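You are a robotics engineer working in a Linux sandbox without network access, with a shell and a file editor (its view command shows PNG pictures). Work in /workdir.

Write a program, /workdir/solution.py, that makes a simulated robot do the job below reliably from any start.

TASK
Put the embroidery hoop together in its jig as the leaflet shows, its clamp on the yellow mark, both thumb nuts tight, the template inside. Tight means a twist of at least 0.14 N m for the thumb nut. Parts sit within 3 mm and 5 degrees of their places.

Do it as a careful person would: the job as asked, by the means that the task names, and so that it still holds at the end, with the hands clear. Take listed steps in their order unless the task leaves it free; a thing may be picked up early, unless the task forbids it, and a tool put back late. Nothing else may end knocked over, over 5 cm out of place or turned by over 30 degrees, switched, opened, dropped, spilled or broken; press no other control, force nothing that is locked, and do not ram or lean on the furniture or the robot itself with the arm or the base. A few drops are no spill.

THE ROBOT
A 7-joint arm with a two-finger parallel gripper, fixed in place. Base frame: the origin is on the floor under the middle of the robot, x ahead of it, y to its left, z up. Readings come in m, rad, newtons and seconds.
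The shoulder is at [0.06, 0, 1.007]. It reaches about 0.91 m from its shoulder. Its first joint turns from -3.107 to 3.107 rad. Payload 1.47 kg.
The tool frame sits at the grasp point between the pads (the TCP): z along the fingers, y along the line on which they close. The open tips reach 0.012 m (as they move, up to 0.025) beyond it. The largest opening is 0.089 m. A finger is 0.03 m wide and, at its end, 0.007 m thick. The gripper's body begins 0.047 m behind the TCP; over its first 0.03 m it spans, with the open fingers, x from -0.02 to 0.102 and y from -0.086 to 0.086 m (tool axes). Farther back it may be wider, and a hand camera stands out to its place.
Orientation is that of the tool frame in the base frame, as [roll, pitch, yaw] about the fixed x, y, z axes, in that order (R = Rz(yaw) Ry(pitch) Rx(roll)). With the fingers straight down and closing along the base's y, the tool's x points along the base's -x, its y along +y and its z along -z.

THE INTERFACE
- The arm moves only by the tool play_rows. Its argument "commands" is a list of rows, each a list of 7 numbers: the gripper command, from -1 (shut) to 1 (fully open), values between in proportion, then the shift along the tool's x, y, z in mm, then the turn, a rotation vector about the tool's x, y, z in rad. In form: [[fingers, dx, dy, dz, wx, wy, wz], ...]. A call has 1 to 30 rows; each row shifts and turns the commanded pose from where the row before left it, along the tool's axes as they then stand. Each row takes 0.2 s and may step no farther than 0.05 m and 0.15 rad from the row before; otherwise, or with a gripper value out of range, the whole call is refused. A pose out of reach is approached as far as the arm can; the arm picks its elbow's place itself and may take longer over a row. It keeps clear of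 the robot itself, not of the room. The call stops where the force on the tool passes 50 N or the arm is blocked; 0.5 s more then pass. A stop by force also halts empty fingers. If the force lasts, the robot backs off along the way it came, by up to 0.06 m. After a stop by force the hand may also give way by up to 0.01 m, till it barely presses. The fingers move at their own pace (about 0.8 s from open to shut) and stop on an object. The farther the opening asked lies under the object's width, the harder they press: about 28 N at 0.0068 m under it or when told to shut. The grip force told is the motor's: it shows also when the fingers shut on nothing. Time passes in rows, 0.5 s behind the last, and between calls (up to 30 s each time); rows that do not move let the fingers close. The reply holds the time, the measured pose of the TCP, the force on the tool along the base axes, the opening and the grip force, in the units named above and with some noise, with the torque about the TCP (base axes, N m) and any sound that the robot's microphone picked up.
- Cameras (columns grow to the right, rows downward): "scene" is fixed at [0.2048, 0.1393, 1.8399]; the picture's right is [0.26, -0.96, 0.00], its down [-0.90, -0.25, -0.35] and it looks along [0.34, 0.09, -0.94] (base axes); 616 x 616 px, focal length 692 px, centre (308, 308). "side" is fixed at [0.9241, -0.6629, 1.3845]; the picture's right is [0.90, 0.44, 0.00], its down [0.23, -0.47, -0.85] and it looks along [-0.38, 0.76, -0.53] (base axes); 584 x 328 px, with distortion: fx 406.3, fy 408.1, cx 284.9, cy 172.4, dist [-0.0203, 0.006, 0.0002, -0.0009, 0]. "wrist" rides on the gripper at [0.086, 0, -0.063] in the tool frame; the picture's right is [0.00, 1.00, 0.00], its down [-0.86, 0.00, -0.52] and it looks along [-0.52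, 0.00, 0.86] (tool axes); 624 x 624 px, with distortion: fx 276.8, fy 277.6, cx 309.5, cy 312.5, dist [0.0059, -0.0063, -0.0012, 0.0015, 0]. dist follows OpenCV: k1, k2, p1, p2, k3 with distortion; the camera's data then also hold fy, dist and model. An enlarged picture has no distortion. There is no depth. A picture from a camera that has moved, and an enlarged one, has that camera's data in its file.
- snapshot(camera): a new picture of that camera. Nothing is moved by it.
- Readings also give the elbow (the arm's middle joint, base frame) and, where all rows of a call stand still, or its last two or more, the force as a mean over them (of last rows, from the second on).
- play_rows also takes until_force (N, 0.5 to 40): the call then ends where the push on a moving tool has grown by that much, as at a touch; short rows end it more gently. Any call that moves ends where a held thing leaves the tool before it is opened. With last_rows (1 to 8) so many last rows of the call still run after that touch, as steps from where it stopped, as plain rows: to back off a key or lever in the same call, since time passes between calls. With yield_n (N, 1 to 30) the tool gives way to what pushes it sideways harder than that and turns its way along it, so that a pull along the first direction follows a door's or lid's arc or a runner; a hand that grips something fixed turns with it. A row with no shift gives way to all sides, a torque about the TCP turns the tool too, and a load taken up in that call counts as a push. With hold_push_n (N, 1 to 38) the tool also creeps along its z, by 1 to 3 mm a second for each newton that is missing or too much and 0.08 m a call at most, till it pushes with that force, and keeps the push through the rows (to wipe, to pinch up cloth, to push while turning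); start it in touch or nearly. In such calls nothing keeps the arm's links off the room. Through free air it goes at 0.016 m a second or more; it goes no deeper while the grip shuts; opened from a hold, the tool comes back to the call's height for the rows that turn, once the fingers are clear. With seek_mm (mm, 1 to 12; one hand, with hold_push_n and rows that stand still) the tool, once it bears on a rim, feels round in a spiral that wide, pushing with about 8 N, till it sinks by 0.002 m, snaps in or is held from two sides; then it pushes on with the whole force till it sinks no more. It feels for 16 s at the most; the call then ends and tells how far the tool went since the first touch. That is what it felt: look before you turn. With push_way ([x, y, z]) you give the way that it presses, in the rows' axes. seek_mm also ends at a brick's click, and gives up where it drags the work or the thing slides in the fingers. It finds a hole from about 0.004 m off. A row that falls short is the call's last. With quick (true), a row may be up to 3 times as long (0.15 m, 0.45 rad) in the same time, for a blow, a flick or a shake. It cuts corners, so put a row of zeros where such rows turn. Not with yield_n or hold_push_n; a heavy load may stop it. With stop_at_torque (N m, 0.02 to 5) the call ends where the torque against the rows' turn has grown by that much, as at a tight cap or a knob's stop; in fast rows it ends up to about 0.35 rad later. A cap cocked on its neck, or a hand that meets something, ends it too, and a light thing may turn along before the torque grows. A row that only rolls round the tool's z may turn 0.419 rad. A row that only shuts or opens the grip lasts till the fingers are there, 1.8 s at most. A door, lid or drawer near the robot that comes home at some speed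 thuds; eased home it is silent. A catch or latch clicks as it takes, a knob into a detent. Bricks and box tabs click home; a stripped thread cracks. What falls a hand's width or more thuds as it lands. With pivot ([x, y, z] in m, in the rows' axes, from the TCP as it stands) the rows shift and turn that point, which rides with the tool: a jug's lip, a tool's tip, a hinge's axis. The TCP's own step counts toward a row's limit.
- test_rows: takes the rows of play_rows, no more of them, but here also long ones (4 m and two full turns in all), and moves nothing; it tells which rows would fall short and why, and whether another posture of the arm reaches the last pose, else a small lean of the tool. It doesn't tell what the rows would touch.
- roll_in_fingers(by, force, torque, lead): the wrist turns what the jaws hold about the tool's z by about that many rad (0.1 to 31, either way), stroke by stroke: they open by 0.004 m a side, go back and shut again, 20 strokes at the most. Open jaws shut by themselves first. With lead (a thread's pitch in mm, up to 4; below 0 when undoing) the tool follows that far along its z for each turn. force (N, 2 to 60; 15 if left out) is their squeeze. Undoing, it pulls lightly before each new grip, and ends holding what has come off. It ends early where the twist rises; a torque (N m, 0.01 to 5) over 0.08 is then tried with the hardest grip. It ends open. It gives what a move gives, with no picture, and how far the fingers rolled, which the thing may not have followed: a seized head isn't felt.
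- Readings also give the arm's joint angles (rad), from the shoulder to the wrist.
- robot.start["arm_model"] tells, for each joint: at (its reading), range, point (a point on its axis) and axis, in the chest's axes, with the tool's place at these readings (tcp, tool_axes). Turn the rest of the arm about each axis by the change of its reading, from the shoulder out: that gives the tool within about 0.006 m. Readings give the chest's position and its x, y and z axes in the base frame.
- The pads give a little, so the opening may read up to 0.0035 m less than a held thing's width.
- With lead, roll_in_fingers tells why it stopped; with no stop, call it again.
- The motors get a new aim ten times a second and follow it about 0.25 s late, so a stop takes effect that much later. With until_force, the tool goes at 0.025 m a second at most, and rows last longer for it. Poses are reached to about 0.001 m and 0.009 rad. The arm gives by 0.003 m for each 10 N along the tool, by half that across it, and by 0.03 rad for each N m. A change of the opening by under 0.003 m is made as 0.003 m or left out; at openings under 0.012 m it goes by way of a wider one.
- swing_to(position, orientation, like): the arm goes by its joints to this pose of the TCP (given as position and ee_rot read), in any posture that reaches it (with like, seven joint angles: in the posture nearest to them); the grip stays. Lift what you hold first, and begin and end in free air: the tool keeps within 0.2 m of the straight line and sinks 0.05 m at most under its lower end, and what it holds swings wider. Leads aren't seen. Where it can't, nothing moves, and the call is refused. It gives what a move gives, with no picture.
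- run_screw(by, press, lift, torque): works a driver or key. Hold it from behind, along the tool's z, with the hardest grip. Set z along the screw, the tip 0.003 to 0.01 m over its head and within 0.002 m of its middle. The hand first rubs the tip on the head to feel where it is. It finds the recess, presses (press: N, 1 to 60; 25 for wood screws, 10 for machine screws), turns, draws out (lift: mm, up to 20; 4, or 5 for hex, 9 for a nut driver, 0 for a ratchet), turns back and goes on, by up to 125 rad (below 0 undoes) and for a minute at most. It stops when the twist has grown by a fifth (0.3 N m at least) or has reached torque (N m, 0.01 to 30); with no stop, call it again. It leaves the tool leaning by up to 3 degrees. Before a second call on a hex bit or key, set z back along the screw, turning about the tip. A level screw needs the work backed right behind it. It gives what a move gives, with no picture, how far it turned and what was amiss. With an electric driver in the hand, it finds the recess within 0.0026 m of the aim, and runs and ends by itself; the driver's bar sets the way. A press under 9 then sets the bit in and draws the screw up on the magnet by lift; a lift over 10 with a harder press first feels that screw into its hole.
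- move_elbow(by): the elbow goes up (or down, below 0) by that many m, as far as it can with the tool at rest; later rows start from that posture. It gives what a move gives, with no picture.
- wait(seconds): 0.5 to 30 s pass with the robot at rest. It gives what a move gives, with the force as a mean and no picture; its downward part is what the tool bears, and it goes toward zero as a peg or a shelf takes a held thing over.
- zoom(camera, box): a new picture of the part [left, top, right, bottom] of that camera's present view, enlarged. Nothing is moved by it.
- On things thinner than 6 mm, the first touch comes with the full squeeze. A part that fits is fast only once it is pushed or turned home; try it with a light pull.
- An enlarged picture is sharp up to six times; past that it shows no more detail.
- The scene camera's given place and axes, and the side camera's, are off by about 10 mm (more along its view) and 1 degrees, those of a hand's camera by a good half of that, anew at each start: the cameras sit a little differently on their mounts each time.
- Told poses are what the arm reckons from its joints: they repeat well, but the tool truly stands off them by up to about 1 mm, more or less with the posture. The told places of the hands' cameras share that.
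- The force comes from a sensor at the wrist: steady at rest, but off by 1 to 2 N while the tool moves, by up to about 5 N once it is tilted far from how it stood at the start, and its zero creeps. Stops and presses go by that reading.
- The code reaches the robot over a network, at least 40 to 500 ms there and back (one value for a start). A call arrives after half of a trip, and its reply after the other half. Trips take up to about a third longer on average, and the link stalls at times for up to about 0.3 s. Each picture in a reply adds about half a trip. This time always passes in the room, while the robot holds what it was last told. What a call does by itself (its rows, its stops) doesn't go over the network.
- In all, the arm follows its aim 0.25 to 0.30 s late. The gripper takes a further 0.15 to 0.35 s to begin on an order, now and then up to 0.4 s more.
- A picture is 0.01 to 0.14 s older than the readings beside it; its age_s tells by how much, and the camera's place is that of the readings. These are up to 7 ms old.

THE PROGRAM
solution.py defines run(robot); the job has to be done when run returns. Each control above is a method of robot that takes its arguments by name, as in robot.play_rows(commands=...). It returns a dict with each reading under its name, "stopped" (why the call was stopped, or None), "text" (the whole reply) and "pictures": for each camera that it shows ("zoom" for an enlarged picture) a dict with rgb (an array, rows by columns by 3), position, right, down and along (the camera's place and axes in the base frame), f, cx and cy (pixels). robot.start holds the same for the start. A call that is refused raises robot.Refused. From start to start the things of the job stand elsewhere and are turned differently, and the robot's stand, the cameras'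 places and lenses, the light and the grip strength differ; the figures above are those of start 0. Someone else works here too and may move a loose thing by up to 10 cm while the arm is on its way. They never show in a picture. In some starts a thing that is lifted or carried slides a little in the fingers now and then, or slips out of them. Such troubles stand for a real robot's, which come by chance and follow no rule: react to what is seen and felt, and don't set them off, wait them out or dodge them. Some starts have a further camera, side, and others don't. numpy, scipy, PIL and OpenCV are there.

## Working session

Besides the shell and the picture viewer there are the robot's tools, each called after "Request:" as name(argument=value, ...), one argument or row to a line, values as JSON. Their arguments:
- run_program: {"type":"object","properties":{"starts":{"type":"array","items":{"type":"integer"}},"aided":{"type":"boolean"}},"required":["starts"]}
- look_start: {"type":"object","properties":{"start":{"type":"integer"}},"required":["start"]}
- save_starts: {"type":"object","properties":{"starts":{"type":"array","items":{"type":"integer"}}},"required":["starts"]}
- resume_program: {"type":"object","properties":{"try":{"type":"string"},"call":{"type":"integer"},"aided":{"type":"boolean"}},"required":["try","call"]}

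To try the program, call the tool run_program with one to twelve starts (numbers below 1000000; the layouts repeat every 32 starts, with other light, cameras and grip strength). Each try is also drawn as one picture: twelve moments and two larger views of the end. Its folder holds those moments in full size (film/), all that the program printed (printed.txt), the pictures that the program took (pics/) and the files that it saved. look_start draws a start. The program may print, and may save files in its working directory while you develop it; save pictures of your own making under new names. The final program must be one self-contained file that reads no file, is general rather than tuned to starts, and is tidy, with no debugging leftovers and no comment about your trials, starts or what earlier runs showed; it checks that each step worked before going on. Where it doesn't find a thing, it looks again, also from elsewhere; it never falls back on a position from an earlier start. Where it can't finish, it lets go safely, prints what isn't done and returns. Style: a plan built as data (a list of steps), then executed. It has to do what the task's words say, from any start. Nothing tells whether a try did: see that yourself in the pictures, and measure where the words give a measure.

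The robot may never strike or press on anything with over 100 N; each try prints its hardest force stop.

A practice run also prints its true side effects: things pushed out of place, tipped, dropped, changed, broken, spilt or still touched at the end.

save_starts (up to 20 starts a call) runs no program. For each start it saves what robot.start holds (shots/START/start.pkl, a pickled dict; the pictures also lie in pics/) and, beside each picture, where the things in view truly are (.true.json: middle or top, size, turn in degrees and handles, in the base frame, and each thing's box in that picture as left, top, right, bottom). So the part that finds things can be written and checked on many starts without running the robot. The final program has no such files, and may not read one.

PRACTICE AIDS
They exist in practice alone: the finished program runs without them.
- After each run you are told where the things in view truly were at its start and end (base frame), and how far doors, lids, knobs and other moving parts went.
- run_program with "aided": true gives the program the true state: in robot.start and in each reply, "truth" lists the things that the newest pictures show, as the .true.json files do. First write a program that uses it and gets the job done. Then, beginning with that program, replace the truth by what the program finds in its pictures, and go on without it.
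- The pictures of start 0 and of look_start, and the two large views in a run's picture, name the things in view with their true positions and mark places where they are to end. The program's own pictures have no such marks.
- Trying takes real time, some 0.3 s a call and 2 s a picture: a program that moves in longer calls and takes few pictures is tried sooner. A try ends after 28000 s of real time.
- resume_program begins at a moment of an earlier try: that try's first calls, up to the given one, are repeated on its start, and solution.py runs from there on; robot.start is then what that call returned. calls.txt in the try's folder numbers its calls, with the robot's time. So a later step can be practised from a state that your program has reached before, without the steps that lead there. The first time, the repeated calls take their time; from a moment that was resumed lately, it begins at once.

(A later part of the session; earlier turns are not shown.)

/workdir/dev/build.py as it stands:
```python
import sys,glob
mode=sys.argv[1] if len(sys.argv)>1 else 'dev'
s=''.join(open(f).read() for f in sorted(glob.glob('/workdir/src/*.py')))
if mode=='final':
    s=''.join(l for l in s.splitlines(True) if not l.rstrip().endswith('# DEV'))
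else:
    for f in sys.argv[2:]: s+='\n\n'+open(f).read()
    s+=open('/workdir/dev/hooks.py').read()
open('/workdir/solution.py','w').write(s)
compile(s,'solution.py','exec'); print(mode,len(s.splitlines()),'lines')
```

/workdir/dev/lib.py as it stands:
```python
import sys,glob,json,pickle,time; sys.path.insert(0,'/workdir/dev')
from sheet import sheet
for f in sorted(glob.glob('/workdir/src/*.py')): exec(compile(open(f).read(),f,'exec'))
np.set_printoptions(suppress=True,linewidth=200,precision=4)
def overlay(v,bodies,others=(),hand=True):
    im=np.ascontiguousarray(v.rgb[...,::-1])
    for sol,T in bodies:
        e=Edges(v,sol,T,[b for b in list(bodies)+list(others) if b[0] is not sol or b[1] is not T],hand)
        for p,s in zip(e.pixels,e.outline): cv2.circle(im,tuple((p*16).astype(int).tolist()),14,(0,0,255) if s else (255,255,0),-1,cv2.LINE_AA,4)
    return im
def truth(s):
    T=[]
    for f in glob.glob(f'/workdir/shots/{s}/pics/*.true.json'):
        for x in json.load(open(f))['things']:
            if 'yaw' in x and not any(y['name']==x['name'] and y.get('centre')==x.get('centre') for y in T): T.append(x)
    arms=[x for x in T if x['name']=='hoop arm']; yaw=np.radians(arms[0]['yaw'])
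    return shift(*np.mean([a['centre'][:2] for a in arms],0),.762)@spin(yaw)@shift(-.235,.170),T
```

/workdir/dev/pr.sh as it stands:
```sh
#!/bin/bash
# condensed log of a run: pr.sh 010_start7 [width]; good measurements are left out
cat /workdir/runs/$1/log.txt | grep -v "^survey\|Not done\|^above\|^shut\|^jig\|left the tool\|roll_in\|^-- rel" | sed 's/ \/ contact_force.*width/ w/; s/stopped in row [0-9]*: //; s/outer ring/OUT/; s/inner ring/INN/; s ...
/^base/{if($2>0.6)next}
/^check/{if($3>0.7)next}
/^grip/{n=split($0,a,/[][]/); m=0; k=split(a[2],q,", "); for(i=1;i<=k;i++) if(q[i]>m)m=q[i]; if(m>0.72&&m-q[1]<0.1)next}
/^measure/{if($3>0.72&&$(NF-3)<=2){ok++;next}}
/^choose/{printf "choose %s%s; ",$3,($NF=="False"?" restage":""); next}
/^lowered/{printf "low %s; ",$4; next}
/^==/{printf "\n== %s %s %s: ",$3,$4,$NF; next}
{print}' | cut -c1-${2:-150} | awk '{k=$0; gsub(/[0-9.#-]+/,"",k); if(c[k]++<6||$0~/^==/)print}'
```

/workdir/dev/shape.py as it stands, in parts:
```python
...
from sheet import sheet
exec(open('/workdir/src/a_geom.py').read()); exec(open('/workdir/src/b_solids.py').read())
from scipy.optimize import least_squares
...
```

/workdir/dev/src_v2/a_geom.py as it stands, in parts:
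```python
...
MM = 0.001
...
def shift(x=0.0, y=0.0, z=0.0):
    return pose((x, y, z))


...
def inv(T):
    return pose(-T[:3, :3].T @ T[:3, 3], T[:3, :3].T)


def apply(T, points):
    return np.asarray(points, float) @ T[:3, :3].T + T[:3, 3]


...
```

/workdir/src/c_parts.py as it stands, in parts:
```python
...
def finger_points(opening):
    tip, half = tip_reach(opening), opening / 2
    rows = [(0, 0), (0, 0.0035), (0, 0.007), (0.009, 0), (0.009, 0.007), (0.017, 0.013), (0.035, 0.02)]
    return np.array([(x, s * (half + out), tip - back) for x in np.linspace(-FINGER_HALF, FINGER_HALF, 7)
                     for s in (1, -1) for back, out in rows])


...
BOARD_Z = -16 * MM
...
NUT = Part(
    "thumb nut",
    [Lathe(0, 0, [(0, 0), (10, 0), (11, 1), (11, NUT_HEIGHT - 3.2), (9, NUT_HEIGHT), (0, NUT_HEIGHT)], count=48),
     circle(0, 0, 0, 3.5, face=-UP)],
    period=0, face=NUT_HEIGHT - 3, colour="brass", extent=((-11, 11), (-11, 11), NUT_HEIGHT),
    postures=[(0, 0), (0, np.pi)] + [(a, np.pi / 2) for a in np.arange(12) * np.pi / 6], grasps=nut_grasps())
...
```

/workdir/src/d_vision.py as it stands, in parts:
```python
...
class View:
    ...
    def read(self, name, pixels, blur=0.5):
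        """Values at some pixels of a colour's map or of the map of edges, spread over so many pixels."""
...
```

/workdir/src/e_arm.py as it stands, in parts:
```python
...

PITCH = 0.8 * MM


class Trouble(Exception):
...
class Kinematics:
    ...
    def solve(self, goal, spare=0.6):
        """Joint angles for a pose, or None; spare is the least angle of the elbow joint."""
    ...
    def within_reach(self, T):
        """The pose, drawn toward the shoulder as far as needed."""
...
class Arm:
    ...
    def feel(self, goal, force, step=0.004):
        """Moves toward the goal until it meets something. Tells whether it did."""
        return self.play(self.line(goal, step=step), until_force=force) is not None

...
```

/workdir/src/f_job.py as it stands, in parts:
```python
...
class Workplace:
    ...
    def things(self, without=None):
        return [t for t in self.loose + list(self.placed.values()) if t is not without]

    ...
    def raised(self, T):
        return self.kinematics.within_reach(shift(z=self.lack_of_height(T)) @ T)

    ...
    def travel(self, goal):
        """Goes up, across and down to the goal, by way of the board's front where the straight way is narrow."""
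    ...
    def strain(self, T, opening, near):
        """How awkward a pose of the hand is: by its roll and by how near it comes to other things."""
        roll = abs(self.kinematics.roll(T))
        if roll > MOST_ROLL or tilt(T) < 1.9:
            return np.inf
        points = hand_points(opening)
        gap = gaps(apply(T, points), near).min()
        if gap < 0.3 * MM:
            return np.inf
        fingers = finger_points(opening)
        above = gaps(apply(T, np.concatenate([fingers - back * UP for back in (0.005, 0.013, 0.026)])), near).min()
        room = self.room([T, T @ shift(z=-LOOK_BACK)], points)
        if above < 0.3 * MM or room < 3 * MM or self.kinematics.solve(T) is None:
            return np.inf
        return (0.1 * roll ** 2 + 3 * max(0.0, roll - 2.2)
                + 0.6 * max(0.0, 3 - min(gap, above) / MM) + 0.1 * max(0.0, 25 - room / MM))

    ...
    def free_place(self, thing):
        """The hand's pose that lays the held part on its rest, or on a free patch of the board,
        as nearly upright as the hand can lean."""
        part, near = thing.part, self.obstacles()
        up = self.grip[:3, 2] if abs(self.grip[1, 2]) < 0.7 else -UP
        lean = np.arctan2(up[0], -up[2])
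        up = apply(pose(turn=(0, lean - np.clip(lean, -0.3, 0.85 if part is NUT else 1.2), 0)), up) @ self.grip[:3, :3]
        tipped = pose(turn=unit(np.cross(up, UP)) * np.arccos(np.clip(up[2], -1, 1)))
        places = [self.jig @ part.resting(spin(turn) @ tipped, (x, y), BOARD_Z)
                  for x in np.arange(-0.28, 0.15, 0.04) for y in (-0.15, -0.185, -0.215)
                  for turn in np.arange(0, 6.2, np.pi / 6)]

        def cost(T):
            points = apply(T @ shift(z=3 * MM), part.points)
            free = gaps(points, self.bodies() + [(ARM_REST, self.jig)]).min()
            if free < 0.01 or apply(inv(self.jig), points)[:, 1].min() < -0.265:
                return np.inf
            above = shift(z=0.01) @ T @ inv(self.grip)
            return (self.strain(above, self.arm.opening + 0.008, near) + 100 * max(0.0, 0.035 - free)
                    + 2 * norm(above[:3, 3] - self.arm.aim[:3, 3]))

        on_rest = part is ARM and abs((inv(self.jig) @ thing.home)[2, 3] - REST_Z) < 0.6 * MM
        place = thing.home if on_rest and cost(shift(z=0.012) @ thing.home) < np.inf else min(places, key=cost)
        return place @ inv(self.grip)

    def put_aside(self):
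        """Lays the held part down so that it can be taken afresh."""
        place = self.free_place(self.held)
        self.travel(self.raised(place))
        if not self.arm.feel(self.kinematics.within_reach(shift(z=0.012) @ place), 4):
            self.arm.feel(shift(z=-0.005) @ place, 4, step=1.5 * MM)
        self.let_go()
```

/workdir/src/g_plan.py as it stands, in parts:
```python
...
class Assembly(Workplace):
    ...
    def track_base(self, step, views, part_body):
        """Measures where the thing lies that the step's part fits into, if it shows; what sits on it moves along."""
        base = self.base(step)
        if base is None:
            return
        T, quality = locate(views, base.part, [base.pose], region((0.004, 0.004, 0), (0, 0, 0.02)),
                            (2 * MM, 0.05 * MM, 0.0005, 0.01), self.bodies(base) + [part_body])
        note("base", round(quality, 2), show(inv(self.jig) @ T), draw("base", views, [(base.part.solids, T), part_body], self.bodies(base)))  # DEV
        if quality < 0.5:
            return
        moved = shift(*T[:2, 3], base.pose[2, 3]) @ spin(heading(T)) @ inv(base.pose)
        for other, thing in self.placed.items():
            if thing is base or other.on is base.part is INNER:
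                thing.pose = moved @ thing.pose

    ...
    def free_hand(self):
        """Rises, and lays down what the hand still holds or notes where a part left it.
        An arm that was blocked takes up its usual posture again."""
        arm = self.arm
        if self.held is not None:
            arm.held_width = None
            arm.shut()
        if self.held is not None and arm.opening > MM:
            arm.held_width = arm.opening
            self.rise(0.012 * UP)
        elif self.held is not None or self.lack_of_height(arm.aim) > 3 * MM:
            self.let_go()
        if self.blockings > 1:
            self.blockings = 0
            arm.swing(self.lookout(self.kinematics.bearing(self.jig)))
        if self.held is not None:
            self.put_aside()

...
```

View /workdir/dev/s1.png

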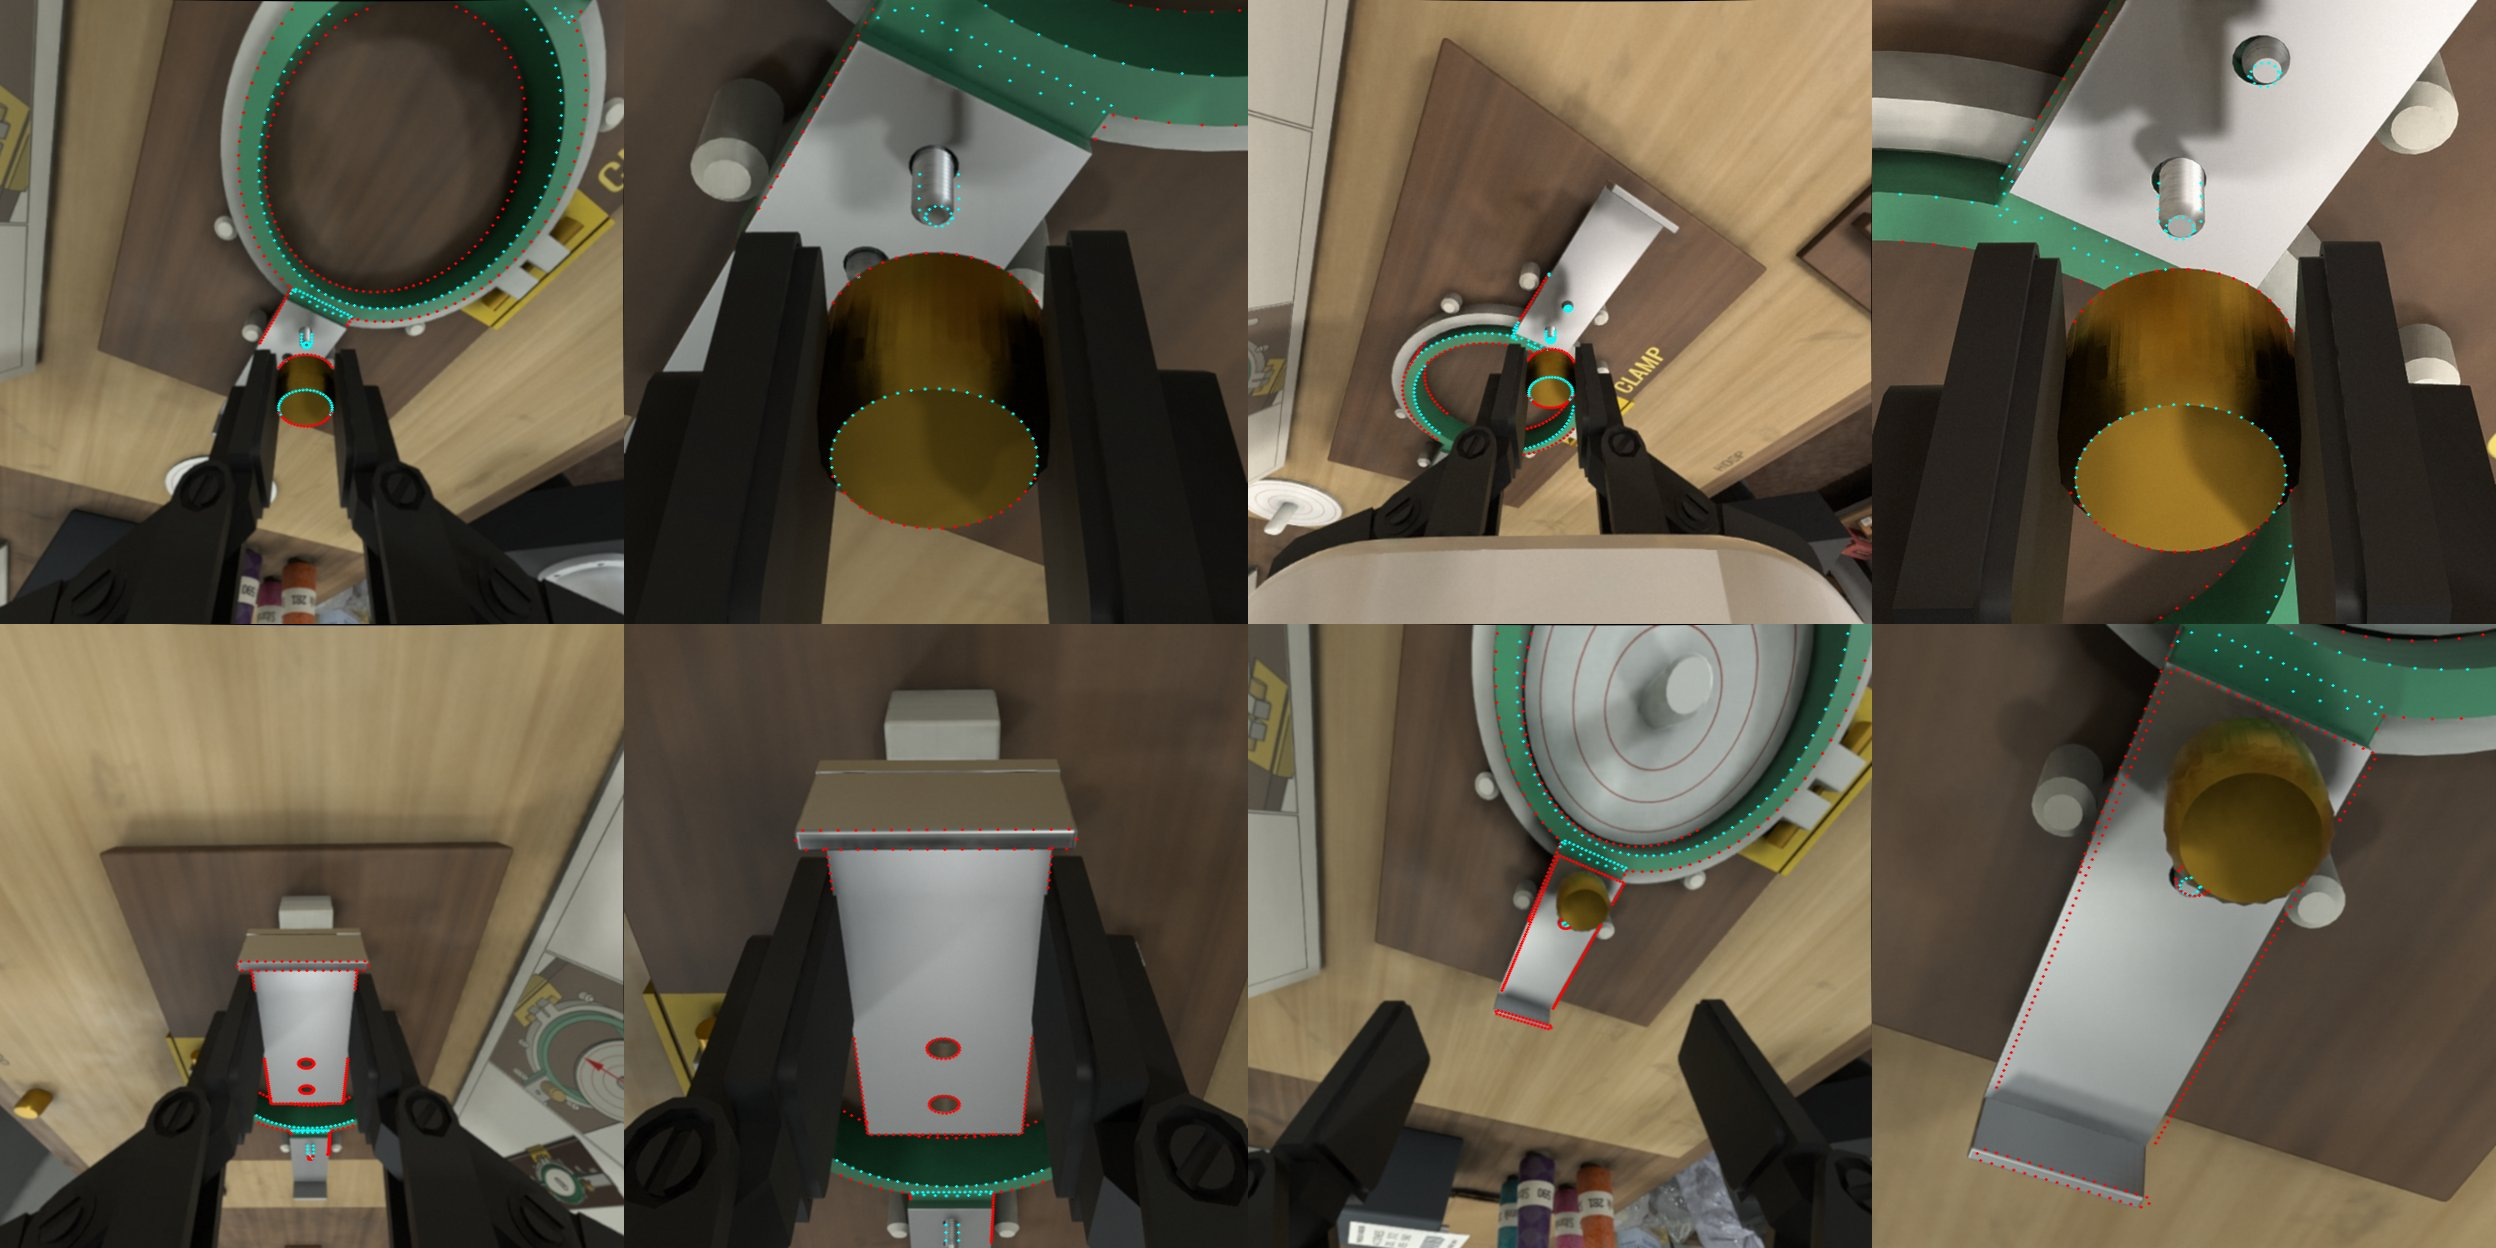

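```bash
cd /workdir && python - <<'E'
def sub(p,a,b,n=1):
    s=open(p).read(); assert s.count(a)==n,(p,a,s.count(a)); open(p,'w').write(s.replace(a,b))
b='src/b_solids.py'
sub(b,"(0.009, 0), (0.009, 0.007), (0.017, 0.013), (0.035, 0.02)]","(0.009, 0), (0.009, 0.0105), (0.017, 0.0135), (0.035, 0.02)]")
f='src/f_job.py'
sub(f,"0.85 if part is NUT else 1.2","0.7 if part is NUT else 1.2")
sub(f,'''        place = self.free_place(self.held)
        self.travel(self.raised(place))
        if not self.arm.feel(self.kinematics.within_reach(shift(z=0.012) @ place), 4):
            self.arm.feel(shift(z=-0.005) @ place, 4, step=1.5 * MM)
''','''        arm, place = self.arm, self.free_place(self.held)
        under_fingers = apply(inv(self.jig) @ place, finger_points(arm.opening))[:, 2].min() - BOARD_Z
        self.travel(self.raised(place))
        if not arm.feel(self.kinematics.within_reach(shift(z=0.012) @ place), 4):
            arm.feel(shift(z=max(-0.005, 1.5 * MM - under_fingers)) @ place, 4, step=1.5 * MM)
''')
sub(f,'''        if above < 0.3 * MM or room < 3 * MM or self.kinematics.solve(T) is None:
            return np.inf
        return (0.1 * roll ** 2 + 3 * max(0.0, roll - 2.2)
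''','''        joints = None if above < 0.3 * MM or room < 3 * MM else self.kinematics.solve(T)
        if joints is None:
            return np.inf
        return (0.1 * roll ** 2 + 3 * max(0.0, roll - 2.2) + 3 * max(0.0, 0.5 - joints[WRIST_BEND])
''')
sub(f,'''"""How awkward a pose of the hand is: by its roll and by how near it comes to other things."""''','''"""How awkward a pose of the hand is: for the wrist, and by how near it comes to other things."""''')
sub('src/e_arm.py','PITCH = 0.8 * MM\n','PITCH = 0.8 * MM\nWRIST_BEND = 5\n')
g='src/g_plan.py'
sub(g,"        if quality < 0.5:\n            return\n","        if quality < 0.25:\n            return\n")
sub(g,'''        An arm that was blocked takes up its usual posture again."""''','''        An arm that was blocked, or whose wrist has turned over, takes up its usual posture again."""''')
sub(g,"        if self.blockings > 1:\n","        if self.blockings > 1 or arm.reply[\"joint angles\"][WRIST_BEND] < 0:\n")
E
python dev/build.py dev; cat dev/t3.py; python dev/t3.py 2>&1 | tail -40 | cut -c1-200
```

```text
dev 1937 lines
exec(open('/workdir/solution.py').read())
import sys; sys.path.insert(0,'/workdir/dev')
exec(open('/workdir/dev/lib.py').read().split('def truth')[1].join(['import glob,json\ndef truth','']))
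NAMES={OUTER:'outer ring',INNER:'inner ring',ARM:'hoop arm',NUT:'thumb nut',TEMPLATE:'centring template'}
for s in range(16):
    d=pickle.load(open(f'/workdir/shots/{s}/start.pkl','rb')); J,TH=truth(s)
    class R: start=d
    job=Assembly(R); job.jig=J
    for part,n in NAMES.items():
        for x in TH:
            if x['name']==n and not any(norm(t.middle[:2]-x['centre'][:2])<.01 for t in job.loose):
                job.loose.append(Thing(part,shift(*x['centre'][:2],.761 if part is ARM else .746)@spin(np.radians(x['yaw']))@shift(*-part.middle*[1,1,0])))
    print('--',s)
    for st in plan():
        th=next(t for t in job.loose if t.part is st.part); t0=time.time()
        try: job.choose(th,[shift(z=st.free)@job.seat(st)@S for S in st.turns])
        except Trouble as e: print(e)
        job.loose.remove(th); th.pose=J@st.seat; job.placed[st]=th
-- 11
choose outer ring 1.13 [0.0 -70.6 26.4 | 0.0 180.0 0.0] rolls -0.38 -1.9
choose inner ring 1.16 [0.0 -55.5 30.4 | 180.0 0.0 0.0] rolls 0.41 1.25
choose hoop arm 1.91 [41.0 0.0 16.7 | 180.0 0.0 0.0] rolls 0.71 1.1
choose hoop arm 1.97 [41.0 0.0 16.7 | 0.0 180.0 0.0] rolls -2.35 1.49
choose thumb nut 0.25 [0.0 0.0 27.0 | 173.9 46.6 0.0] rolls 0.08 0.64
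choose thumb nut 0.29 [0.0 0.0 27.0 | 127.3 -127.3 -0.0] rolls 0.26 0.89
choose template 0.0 [0.0 0.0 31.7 | 142.8 -109.6 0.0] rolls -0.1 -0.02
-- 12
choose outer ring 1.36 [0.0 -70.6 26.4 | 0.0 180.0 0.0] rolls 1.52 -1.93
choose inner ring 1.41 [0.0 -55.5 30.4 | 0.0 180.0 0.0] rolls -0.71 -1.92
choose hoop arm 1.89 [41.0 0.0 16.7 | 180.0 0.0 0.0] rolls 0.63 1.06
choose hoop arm 2.07 [41.0 0.0 16.7 | 180.0 0.0 0.0] rolls 0.72 -1.66
choose thumb nut 0.24 [0.0 0.0 27.0 | 90.0 -155.9 -0.0] rolls -0.18 0.61
choose thumb nut 0.28 [0.0 0.0 27.0 | 46.6 -173.9 -0.0] rolls -0.04 0.88
choose template 0.23 [0.0 0.0 31.7 | 23.5 -178.5 -0.0] rolls -1.53 -0.05
-- 13
choose outer ring 4.66 [59.8 21.8 29.0 | 147.4 -103.2 0.0] rolls -1.71 2.38
choose inner ring 3.9 [21.7 -51.6 34.3 | -158.5 -42.5 -49.0] rolls 0.63 0.64
choose hoop arm 1.91 [41.0 0.0 16.7 | 180.0 0.0 0.0] rolls 0.73 1.07
choose hoop arm 1.91 [41.0 0.0 16.7 | 0.0 180.0 0.0] rolls -2.34 1.41
choose thumb nut 0.24 [0.0 0.0 27.0 | 155.9 -90.0 0.0] rolls 0.12 0.6
choose thumb nut 0.27 [0.0 0.0 27.0 | 127.3 -127.3 -0.0] rolls 0.04 0.82
choose template 0.32 [0.0 0.0 31.7 | 23.5 178.5 0.0] rolls 1.8 -0.08
-- 14
choose outer ring 0.94 [0.0 -70.6 26.4 | 180.0 0.0 0.0] rolls 0.15 1.34
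choose inner ring 2.03 [-37.1 -41.3 32.3 | 166.0 -60.4 12.5] rolls 0.53 -1.12
choose hoop arm 1.94 [41.0 0.0 16.7 | 180.0 0.0 0.0] rolls 0.79 1.18
choose hoop arm 1.73 [41.0 0.0 16.7 | 0.0 180.0 0.0] rolls -2.28 1.57
choose thumb nut 0.26 [0.0 0.0 27.0 | 46.6 -173.9 -0.0] rolls 0.12 0.72
choose thumb nut 0.3 [0.0 0.0 27.0 | 155.9 90.0 0.0] rolls -0.02 0.97
choose template 0.63 [0.0 0.0 31.7 | 23.5 -178.5 -0.0] rolls -1.23 0.06
-- 15
choose outer ring 1.24 [0.0 -70.6 26.4 | 0.0 180.0 0.0] rolls -0.74 -2.07
choose inner ring 3.79 [2.7 -55.9 34.3 | -168.6 -14.7 -52.1] rolls 0.21 0.91
choose hoop arm 1.87 [41.0 0.0 16.7 | 180.0 0.0 0.0] rolls 0.62 0.97
choose hoop arm 2.12 [41.0 0.0 16.7 | 180.0 0.0 0.0] rolls 0.69 -1.84
choose thumb nut 0.23 [0.0 0.0 27.0 | 173.9 46.6 0.0] rolls 0.06 0.5
choose thumb nut 0.26 [0.0 0.0 27.0 | 90.0 155.9 0.0] rolls 0.12 0.72
choose template 0.0 [0.0 0.0 31.7 | 173.9 -46.6 0.0] rolls 0.07 0.08Traceback (most recent call last):
  File "<stdin>", line 4, in <module>
  File "<stdin>", line 2, in sub
AssertionError: ('src/b_solids.py', '(0.009, 0), (0.009, 0.007), (0.017, 0.013), (0.035, 0.02)]', 0)
```

```bash
cd /workdir && cat > dev/ed.py <<'E'
def sub(p,a,b,n=1):
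    p='/workdir/src/'+{'a':'a_geom','b':'b_solids','c':'c_parts','d':'d_vision','e':'e_arm','f':'f_job','g':'g_plan'}[p]+'.py'
    s=open(p).read(); assert s.count(a)==n,(p,a,s.count(a)); open(p,'w').write(s.replace(a,b))
E
python - <<'E'
import sys; sys.path.insert(0,'/workdir/dev'); from ed import sub
sub('c',"(0.009, 0), (0.009, 0.007), (0.017, 0.013), (0.035, 0.02)]","(0.009, 0), (0.009, 0.0105), (0.017, 0.0135), (0.035, 0.02)]")
f='f'
sub(f,"0.85 if part is NUT else 1.2","0.7 if part is NUT else 1.2")
sub(f,'''        place = self.free_place(self.held)
        self.travel(self.raised(place))
        if not self.arm.feel(self.kinematics.within_reach(shift(z=0.012) @ place), 4):
            self.arm.feel(shift(z=-0.005) @ place, 4, step=1.5 * MM)
''','''        arm, place = self.arm, self.free_place(self.held)
        under_fingers = apply(inv(self.jig) @ place, finger_points(arm.opening))[:, 2].min() - BOARD_Z
        self.travel(self.raised(place))
        if not arm.feel(self.kinematics.within_reach(shift(z=0.012) @ place), 4):
            arm.feel(shift(z=max(-0.005, 1.5 * MM - under_fingers)) @ place, 4, step=1.5 * MM)
''')
sub(f,'''        if above < 0.3 * MM or room < 3 * MM or self.kinematics.solve(T) is None:
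            return np.inf
        return (0.1 * roll ** 2 + 3 * max(0.0, roll - 2.2)
''','''        joints = None if above < 0.3 * MM or room < 3 * MM else self.kinematics.solve(T)
        if joints is None:
            return np.inf
        return (0.1 * roll ** 2 + 3 * max(0.0, roll - 2.2) + 3 * max(0.0, 0.5 - joints[WRIST_BEND])
''')
sub(f,'''"""How awkward a pose of the hand is: by its roll and by how near it comes to other things."""''','''"""How awkward a pose of the hand is: for the wrist, and by how near it comes to other things."""''')
sub('e','PITCH = 0.8 * MM\n','PITCH = 0.8 * MM\nWRIST_BEND = 5\n')
g='g'
sub(g,"        if quality < 0.5:\n            return\n","        if quality < 0.25:\n            return\n")
sub(g,'''        An arm that was blocked takes up its usual posture again."""''','''        An arm that was blocked, or whose wrist has turned over, takes up its usual posture again."""''')
sub(g,"        if self.blockings > 1:\n","        if self.blockings > 1 or arm.reply[\"joint angles\"][WRIST_BEND] < 0:\n")
E
python dev/build.py dev; python dev/t3.py 2>&1 | grep "ring\|--" | cut -c1-200 | paste - - -
```

```text
dev 1940 lines
-- 0	choose outer ring 1.1 [0.0 -70.6 26.4 | 180.0 0.0 0.0] rolls -0.07 1.15	choose inner ring 3.17 [4.3 -55.6 34.3 | -172.7 -15.1 -39.5] rolls 0.55 0.98
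-- 1	choose outer ring 1.11 [0.0 -70.6 26.4 | 180.0 0.0 0.0] rolls -1.38 1.15	choose inner ring 1.35 [0.0 -55.5 30.4 | 180.0 0.0 0.0] rolls 1.51 1.17
-- 2	choose outer ring 1.15 [0.0 -70.6 26.4 | 180.0 0.0 0.0] rolls 0.1 1.15	choose inner ring 3.2 [24.1 -50.3 34.3 | 26.8 -152.1 6.1] rolls -0.57 0.92
-- 3	choose outer ring 1.29 [0.0 -70.6 26.4 | 180.0 0.0 0.0] rolls -1.2 1.11	choose inner ring 2.72 [-15.5 -53.4 33.6 | -28.3 -160.5 -4.3] rolls -0.59 -1.64
-- 4	choose outer ring 0.9 [0.0 -70.6 26.4 | 180.0 0.0 0.0] rolls -0.18 1.19	choose inner ring 3.16 [13.9 -54.0 34.3 | -168.7 -29.7 -38.6] rolls 0.21 0.83
-- 5	choose outer ring 0.93 [0.0 -70.6 26.4 | 180.0 0.0 0.0] rolls -0.16 1.29	choose inner ring 3.98 [-12.4 -54.6 34.3 | -25.3 -143.7 -7.8] rolls -0.4 -1.47
-- 6	choose outer ring 1.48 [0.0 -70.6 26.4 | 0.0 180.0 0.0] rolls 1.01 -1.93	choose inner ring 1.51 [35.7 -42.5 30.4 | 169.1 61.6 0.0] rolls 1.73 0.46
-- 7	choose outer ring 1.14 [0.0 -70.6 26.4 | 180.0 0.0 0.0] rolls -1.33 1.43	choose inner ring 1.2 [19.0 -52.2 30.4 | 177.3 31.3 0.0] rolls 0.69 1.05
-- 8	choose outer ring 0.94 [0.0 -70.6 26.4 | 180.0 0.0 0.0] rolls 0.01 1.36	choose inner ring 1.26 [27.8 -48.1 30.4 | 173.9 46.6 0.0] rolls 0.94 0.8
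-- 9	choose outer ring 1.15 [0.0 -70.6 26.4 | 0.0 180.0 0.0] rolls 0.32 -1.95	choose inner ring 2.66 [-15.5 -53.4 33.6 | -28.3 -160.5 -4.3] rolls -0.23 -1.57
-- 10	choose outer ring 1.13 [0.0 -70.6 26.4 | 0.0 180.0 0.0] rolls -0.13 -1.85	choose inner ring 2.72 [3.7 -55.5 33.6 | -0.0 -162.8 -0.0] rolls -0.5 -1.85
-- 11	choose outer ring 1.43 [0.0 -70.6 26.4 | 0.0 180.0 0.0] rolls -0.38 -1.9	choose inner ring 1.16 [0.0 -55.5 30.4 | 180.0 0.0 0.0] rolls 0.41 1.25
-- 12	choose outer ring 1.36 [0.0 -70.6 26.4 | 0.0 180.0 0.0] rolls 1.52 -1.93	choose inner ring 1.41 [0.0 -55.5 30.4 | 0.0 180.0 0.0] rolls -0.71 -1.92
-- 13	choose outer ring 4.66 [59.8 21.8 29.0 | 147.4 -103.2 0.0] rolls -1.71 2.38	choose inner ring 4.19 [21.7 -51.6 34.3 | -158.5 -42.5 -49.0] rolls 0.63 0.64
-- 14	choose outer ring 0.94 [0.0 -70.6 26.4 | 180.0 0.0 0.0] rolls 0.15 1.34	choose inner ring 2.03 [-37.1 -41.3 32.3 | 166.0 -60.4 12.5] rolls 0.53 -1.12
-- 15	choose outer ring 1.54 [0.0 -70.6 26.4 | 0.0 180.0 0.0] rolls -0.74 -2.07	choose inner ring 3.82 [-7.0 -55.5 34.3 | -172.0 -0.0 -53.2] rolls 0.39 1.1
```

Request:
run_program(
  starts=[13,14,1,4],
  aided=true,
)

```text
start 13: the program ran to its end; ended at 1201 s after 496 calls; force stops 0; side effects: none; picture: runs/015_start13/film.png
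truly, at the start (base frame, m): outer ring middle [0.385, 0.445, 0.751], turned -140.0 degrees; inner ring middle [0.911, 0.046, 0.761], turned 114.0 degrees; hoop arm middle [0.671, -0.029, 0.769], turned -45.0 degrees; hoop arm middle [0.715, 0.015, 0.769], turned -45.0 degrees; centring template middle [0.484, 0.563, 0.76], turned 145.0 degrees; thumb nut middle [0.418, 0.213, 0.754], turned 84.0 degrees; thumb nut middle [0.466, 0.19, 0.754], turned 113.0 degrees; orange banded cone middle [0.204, 0.454, 0.787], turned 115.0 degrees; purple banded cone middle [0.259, 0.509, 0.787], turned -105.0 degrees; pink banded cone middle [0.149, 0.509, 0.787], turned 45.0 degrees; teal banded cone middle [0.204, 0.564, 0.787], turned -175.0 degrees; order label middle [0.311, 0.629, 0.815], turned -45.0 degrees
truly, at the end (base frame, m): outer ring middle [0.642, 0.274, 0.767], turned -45.0 degrees; inner ring middle [0.647, 0.279, 0.777], turned 134.0 degrees; hoop arm middle [0.571, 0.356, 0.787], turned 136.0 degrees; hoop arm middle [0.721, 0.203, 0.787], turned -47.0 degrees; centring template middle [0.647, 0.28, 0.776], turned 118.0 degrees; thumb nut middle [0.595, 0.332, 0.79], turned 11.0 degrees; thumb nut middle [0.699, 0.226, 0.79], turned 78.0 degrees; hoop jig middle [0.646, 0.278, 0.763], turned -45.0 degrees; hoop board middle [0.668, 0.3, 0.743], turned -45.0 degrees
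truly, parts that move: order carton right wall turns from 90 (shut) to 0 (open) degrees: 2 at the start, 2 to 2 on the way, 2 at the end
calls 497 cpu 120

start 14: the program ran to its end; ended at 869 s after 388 calls; force stops 0; side effects: none; picture: runs/015_start14/film.png
truly, at the start (base frame, m): outer ring middle [0.326, 0.484, 0.751], turned 46.0 degrees; inner ring middle [0.816, 0.13, 0.761], turned -164.0 degrees; hoop arm middle [0.565, 0.006, 0.769], turned -45.0 degrees; hoop arm middle [0.609, 0.05, 0.769], turned -45.0 degrees; centring template middle [0.419, 0.612, 0.76], turned -65.0 degrees; thumb nut middle [0.458, 0.217, 0.754], turned 172.0 degrees; thumb nut middle [0.309, 0.278, 0.754], turned -11.0 degrees; arm rest middle [0.587, 0.028, 0.753], turned -45.0 degrees; hoop jig middle [0.54, 0.313, 0.763], turned -45.0 degrees; hoop board middle [0.562, 0.336, 0.743], turned -45.0 degrees
truly, at the end (base frame, m): outer ring middle [0.535, 0.31, 0.767], turned -45.0 degrees; inner ring middle [0.541, 0.314, 0.777], turned -45.0 degrees; hoop arm middle [0.466, 0.39, 0.787], turned 136.0 degrees; hoop arm middle [0.617, 0.239, 0.787], turned -41.0 degrees; centring template middle [0.541, 0.314, 0.776], turned 141.0 degrees; thumb nut middle [0.593, 0.262, 0.79], turned 101.0 degrees; thumb nut middle [0.489, 0.367, 0.79], turned -82.0 degrees; hoop jig middle [0.54, 0.313, 0.763], turned -45.0 degrees; hoop board middle [0.562, 0.336, 0.743], turned -45.0 degrees; arm rest middle [0.587, 0.028, 0.753], turned -45.0 degrees
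truly, parts that move: order carton right top flap turns from 90 (shut) to 0 (open) degrees: -0 at the start, -0 to -0 on the way, -0 at the end
calls 389 cpu 61

start 1: the program ran to its end; ended at 981 s after 427 calls; force stops 0; side effects: none; picture: runs/015_start1/film.png
truly, at the start (base frame, m): outer ring middle [0.288, 0.264, 0.751], turned 126.0 degrees; inner ring middle [0.835, 0.034, 0.761], turned -84.0 degrees; hoop arm middle [0.636, -0.064, 0.769], turned -45.0 degrees; hoop arm middle [0.68, -0.021, 0.769], turned -45.0 degrees; centring template middle [0.385, 0.506, 0.76], turned 121.0 degrees; thumb nut middle [0.557, -0.019, 0.754], turned 5.0 degrees; thumb nut middle [0.339, 0.37, 0.754], turned 117.0 degrees; hoop jig middle [0.61, 0.242, 0.763], turned -45.0 degrees; hoop board middle [0.633, 0.265, 0.743], turned -45.0 degrees
truly, at the end (base frame, m): outer ring middle [0.607, 0.239, 0.767], turned -46.0 degrees; inner ring middle [0.612, 0.245, 0.777], turned -45.0 degrees; hoop arm middle [0.535, 0.319, 0.787], turned 137.0 degrees; hoop arm middle [0.688, 0.169, 0.787], turned -45.0 degrees; centring template middle [0.612, 0.244, 0.776], turned -179.0 degrees; thumb nut middle [0.664, 0.192, 0.79], turned -7.0 degrees; thumb nut middle [0.559, 0.297, 0.79], turned 48.0 degrees; hoop jig middle [0.61, 0.242, 0.763], turned -45.0 degrees; hoop board middle [0.633, 0.265, 0.743], turned -45.0 degrees
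truly, parts that move: order carton right bottom flap turns from 90 (shut) to 0 (open) degrees: -0 at the start, -0 to -0 on the way, -0 at the end; order carton right wall turns from 90 (shut) to 0 (open) degrees: 2 at the start, 2 to 2 on the way, 2 at the end; order carton back top flap turns from 90 (shut) to 0 (open) degrees: 0 at the start, 0 to 0 on the way, 0 at the end
calls 428 cpu 68

start 4: the program ran to its end; ended at 910 s after 395 calls; force stops 0; side effects: none; picture: runs/015_start4/film.png
truly, at the start (base frame, m): outer ring middle [0.331, 0.368, 0.751], turned 56.0 degrees; inner ring middle [0.884, 0.071, 0.761], turned -31.0 degrees; hoop arm middle [0.671, -0.029, 0.769], turned -45.0 degrees; hoop arm middle [0.715, 0.015, 0.769], turned -45.0 degrees; centring template middle [0.47, 0.554, 0.76], turned -124.0 degrees; thumb nut middle [0.446, 0.237, 0.754], turned 67.0 degrees; thumb nut middle [0.478, 0.393, 0.754], turned 95.0 degrees; hoop jig middle [0.646, 0.278, 0.763], turned -45.0 degrees; hoop board middle [0.668, 0.3, 0.743], turned -45.0 degrees
truly, at the end (base frame, m): outer ring middle [0.642, 0.274, 0.767], turned -45.0 degrees; inner ring middle [0.647, 0.279, 0.777], turned -46.0 degrees; hoop arm middle [0.572, 0.355, 0.787], turned 135.0 degrees; hoop arm middle [0.722, 0.203, 0.787], turned -45.0 degrees; centring template middle [0.646, 0.279, 0.776], turned -95.0 degrees; thumb nut middle [0.699, 0.226, 0.79], turned -4.0 degrees; thumb nut middle [0.595, 0.332, 0.79], turned 24.0 degrees; hoop jig middle [0.646, 0.278, 0.763], turned -45.0 degrees; hoop board middle [0.668, 0.3, 0.743], turned -45.0 degrees
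calls 396 cpu 61
```

```bash
cd /workdir; cp solution.py dev/sol_015.py; for s in 13 14 1 4; do echo "#### $s"; dev/pr.sh 015_start$s 200; grep "^check" runs/015_start$s/log.txt | tail -7 | cut -c1-110; done; grep roll_in runs/015_start14/log.txt | cut -c1-330
```

```text
#### 13

== OUT in 39.7: choose 4.62; low -0.4; 
== INN in 154.2: choose 3.88; choose 4.2; grip INN [0.74, 0.87, 0.87] change [-1.6 -0.1 0.2 | 0 0.5 1.6] w 0.0076 ov9
!! DROP

== INN in 219.6: choose 1.85; !! DROP

== INN in 273.9: choose 1.47; low 6.7; 
== right arm 343.0: choose 1.25; choose 1.78; low 0.1; 
== left arm 404.1: choose 0.61; choose 1.5; base 0.48 [0.7 -0.8 0 | 0 0 0.3] ov34
low 6.9; low -0.2; base 0.51 [0.8 0.5 0 | 0 0 0.2] ov35

== right NUT, 469.6: choose 0.24; base 0.51 [0.1 0.1 0 | 0 0 0.5] ov41
low 5.1; base 0.59 [-0.1 0.1 0 | 0 0 -0.3] ov42

== left NUT, 730.2: choose 0.29; measure NUT 0 [-132.6 -206.2 -16.0 | 0 0 -0.0] #332 err 50 tilt 0/0 ov45
!! the NUT isn't where it was seen

== left NUT, 776.8: choose 0.28; low 4.5; base 0.55 [0.2 0 0 | 0 0 -0.5] ov52
== template inside 1040.9: choose 0.2; !! DROP
== template inside 1092.8: choose 0; low 0.7; base 0.53 [0.0 -0.1 0 | 0 0 -0.5] ov67
base 0.54 [0.2 0 0 | 0 0 -0.5] ov69
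true up 1.5 0.6 [0 0.2 0 | 0 0.0 0.5]
!! calls 497 cpu 120
check template 0.85 [0.0 -0.1 0.1 | -0.0 0.0 0.0] middle off [ 0.2 -0.1] ov66
check thumb nut 0.91 [0.1 0.0 0.0 | 0.0 -0.0 0.0] middle off [ 0.1 -0.6] ov68
check thumb nut 0.93 [0.1 -0.1 0.0 | -0.0 -0.0 -0.0] middle off [ 0.3 -0.7] ov70
check hoop arm 0.85 [0.7 -0.8 0.1 | 0.0 -0.0 1.9] middle off [ 0.5 -0.7] ov72
check hoop arm 0.89 [-0.6 0.4 0.1 | -0.0 -0.0 -1.6] middle off [-0.4 -1.5] ov74
check inner ring 0.89 [-0.4 0.2 0.1 | -0.1 -0.0 -0.5] middle off [0.1 0. ] ov76
check outer ring 0.86 [0.4 -0.2 0.2 | -0.1 0.0 -0.2] middle off [ 0.4 -0.2] ov77
#### 14

== OUT in 36.3: choose 0.94; low 0.5; 
== INN in 122.9: choose 1.86; choose 2.03; grip INN [0.37, 0.94] change [0.8 -0.9 -2.7 | -2.8 -1.9 -1.8] w 0.0088 ov10
low 6.9; 
== right arm 186.2: choose 3.22; grip ARM [0.66, 0.94] change [-0.1 0 -4.6 | -0.2 -1.0 0.0] w 0.032 ov17
base 0.55 [-1.5 0.1 0 | 0 0 0.0] ov18
low 0.4; 
== left arm 233.9: choose 2.09; base 0.57 [-1.6 -0.7 0 | 0 0 0.2] ov25
low 6.6; low 0.1; base 0.52 [-1.2 -0.2 0 | 0 0.0 0.2] ov26

== right NUT, 288.8: choose 0.26; base 0.49 [-1.3 0.3 0 | 0 0.0 0.2] ov32
low 5.2; base 0.4 [-0.1 0.2 0.1 | 0 0 -0.5] ov33

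== left NUT, 542.0: choose 0.43; low 5.2; base 0.57 [0.3 0 0.0 | 0 0 -0.4] ov40

== template inside 782.5: choose 0.44; low 0.7; base 0.54 [0.1 0 0 | 0 0 -0.4] ov53
true up 0.9 0.9 [0 0 0 | 0 0.0 0.0]
!! calls 389 cpu 61
check template 0.82 [0.0 -0.5 0.1 | -0.0 -0.0 -0.0] middle off [ 0.1 -0.5] ov50
check thumb nut 0.92 [0.2 0.2 0.0 | -0.0 -0.0 -0.0] middle off [ 0.2 -0.3] ov52
check thumb nut 0.9 [0.2 -0.2 0.0 | -0.0 -0.0 0.0] middle off [ 0.4 -0.7] ov54
check hoop arm 0.87 [-0.3 -0.0 0.1 | 0.0 -0.0 1.3] middle off [-0.4 -0.1] ov56
check hoop arm 0.89 [0.2 -1.0 0.1 | 0.0 -0.0 4.1] middle off [0.2 0.7] ov58
check inner ring 0.89 [1.0 0.0 0.1 | -0.0 -0.0 -0.4] middle off [0.1 0. ] ov60
check outer ring 0.86 [-0.9 -0.0 0.2 | -0.0 -0.0 0.0] middle off [-0.9 -0. ] ov61
#### 1

== OUT in 37.8: choose 1.1; low 0.1; 
== INN in 136.3: choose 1.28; choose 1.35; low 5.9; 
== right arm 201.0: choose 2.73; low 2.7; low 0.2; base 0.57 [-1.5 -0.2 0 | 0 0 0.2] ov19

== left arm 252.1: choose 2.19; base 0.38 [-0.8 0.2 0 | 0 0.0 0.1] ov25
low 7.1; low 2.2; base 0.49 [-1.4 -0.4 0 | 0 0.0 0.1] ov26

== right NUT, 312.5: choose 0.24; base 0.4 [-1.9 -0.3 0 | 0 0.0 0.2] ov32
low 5.1; 
== left NUT, 572.7: choose 0.27; base 0.59 [0.2 -0.5 0.1 | 0 0 -0.3] ov39
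low 5.2; base 0.58 [0.3 -0.7 0 | 0 0 -0.2] ov40

== template inside 826.6: choose 0.32; low 0.7; base 0.57 [0.5 -0.7 0 | 0 0 -0.3] ov53
true up 1.8 1.0 [-0.4 0.9 0 | 0 0.0 0.1]
choose 7.9; base 0.55 [-0.3 0.5 0 | 0 0 0.2] ov66
base 0.6 [-0.3 0.5 0 | 0 0 0.2] ov70
true up 1.2 0.8 [0.2 -0.1 0 | 0 0.0 -0.4]
!! calls 428 cpu 68
check template 0.78 [0.5 -1.0 0.0 | -0.0 -0.0 0.0] middle off [ 0.2 -0.5] ov63
check thumb nut 0.92 [0.1 0.1 0.0 | 0.0 -0.0 -0.0] middle off [ 0.6 -0.1] ov65
check thumb nut 0.92 [0.1 -0.2 0.0 | -0.0 -0.0 -0.0] middle off [-0.1  0.6] ov67
check hoop arm 0.91 [0.3 -0.1 0.1 | 0.0 0.0 1.8] middle off [0.7 0.9] ov69
check hoop arm 0.9 [0.4 0.2 0.1 | -0.0 -0.0 0.1] middle off [0.1 1.2] ov71
check inner ring 0.89 [-0.4 0.3 -0.0 | 0.0 -0.0 0.2] middle off [-0.3  0.5] ov73
check outer ring 0.9 [0.0 0.1 0.1 | -0.0 0.0 -0.6] middle off [-0.1  0.1] ov74
#### 4

== OUT in 37.9: choose 0.9; low 0; 
== INN in 129.8: choose 3.16; grip INN [0.75, 0.97] change [-1.5 -0.2 0.5 | 0.7 0.3 1.6] w 0.008 ov8
low 6.5; 
== right arm 182.8: choose 2.02; base 0.6 [0.5 -0.1 0 | 0 0 0.4] ov17
low 0; 
== left arm 236.5: choose 1.6; choose 2.8; base 0.43 [0.9 0 0 | 0 0 -0.5] ov25
low 0; base 0.49 [1.5 0.3 0 | 0 0 -0.7] ov26

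== right NUT, 297.0: choose 0.25; base 0.38 [1.3 0.1 0 | 0 0 -0.9] ov32
low 5.1; 
== left NUT, 552.8: choose 0.27; base 0.54 [0 -0.9 0 | 0 0 -0.1] ov39
low 5.0; base 0.6 [0.0 -0.2 0 | 0 0 -0.5] ov40

== template inside 811.1: choose 0.15; low 1.0; base 0.59 [-0.3 -0.3 0 | 0 0 -0.5] ov51
true up 1.2 0.6 [0.2 0.4 0 | 0 0.0 0.4]
!! calls 396 cpu 61
check template 0.85 [-0.3 -0.6 0.1 | -0.0 -0.0 -0.0] middle off [-0.6 -0.9] ov50
check thumb nut 0.95 [0.2 0.2 0.0 | 0.0 -0.0 -0.0] middle off [ 0.6 -0.2] ov52
check thumb nut 0.93 [0.2 -0.2 0.0 | -0.0 -0.0 -0.0] middle off [ 0.  -1.1] ov54
check hoop arm 0.88 [-0.1 0.0 0.1 | 0.0 -0.0 0.3] middle off [ 0.1 -0.4] ov56
check hoop arm 0.85 [-0.4 -0.1 0.1 | -0.0 -0.0 0.2] middle off [-0.6 -1.1] ov58
check inner ring 0.92 [-0.3 -0.1 0.1 | -0.0 -0.0 -0.5] middle off [-0.2 -0.2] ov60
check outer ring 0.85 [0.0 -0.1 0.2 | -0.0 0.0 -0.1] middle off [ 0.  -0.1] ov61
   <229 roll_in_fingers> time: 348.5 / contact_force: [0.2, 0.2, 0.0] / moment: [-0.04, 0.04, 0.0] / width: 0.0335 / fingers rolled: 3.002 / strokes: 3
   <232 roll_in_fingers> time: 404.3 / contact_force: [0.0, 0.2, 0.0] / moment: [-0.05, 0.01, 0.01] / width: 0.0324 / fingers rolled: 13.003 / strokes: 6
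   <240 roll_in_fingers> time: 462.5 / contact_force: [0.1, 0.0, -0.2] / moment: [-0.02, 0.03, 0.01] / width: 0.0328 / fingers rolled: 13.003 / strokes: 6
   <248 roll_in_fingers> time: 508.3 / contact_force: [0.2, 0.3, 0.0] / moment: [-0.06, 0.04, 0.0] / width: 0.0328 / fingers rolled: 8.901 / strokes: 5 / stopped: the twist at the wrist rose to the torque asked for
   <256 roll_in_fingers> time: 529.9 / contact_force: [0.1, 0.3, 0.0] / moment: [-0.05, 0.03, 0.01] / width: 0.0332 / fingers rolled: 0.192 / strokes: 2 / stopped: the twist at the wrist rose to the torque asked for
   <297 roll_in_fingers> time: 598.2 / contact_force: [0.1, 0.2, 0.0] / moment: [-0.04, 0.02, 0.01] / width: 0.0332 / fingers rolled: 3.002 / strokes: 3
   <302 roll_in_fingers> time: 655.3 / contact_force: [0.2, 0.2, 0.1] / moment: [-0.04, 0.05, 0.01] / width: 0.0324 / fingers rolled: 13.003 / strokes: 6
   <306 roll_in_fingers> time: 709.9 / contact_force: [0.2, 0.2, 0.1] / moment: [-0.03, 0.04, 0.0] / width: 0.0335 / fingers rolled: 13.003 / strokes: 6
   <311 roll_in_fingers> time: 753.7 / contact_force: [0.1, 0.4, -0.1] / moment: [-0.06, 0.03, 0.0] / width: 0.0332 / fingers rolled: 9.076 / strokes: 5 / stopped: the twist at the wrist rose to the torque asked for
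   <314 roll_in_fingers> time: 771.9 / contact_force: [0.1, 0.1, 0.0] / moment: [-0.02, 0.03, 0.01] / width: 0.0332 / fingers rolled: 0.297 / strokes: 2 / stopped: the twist at the wrist rose to the torque asked for
```

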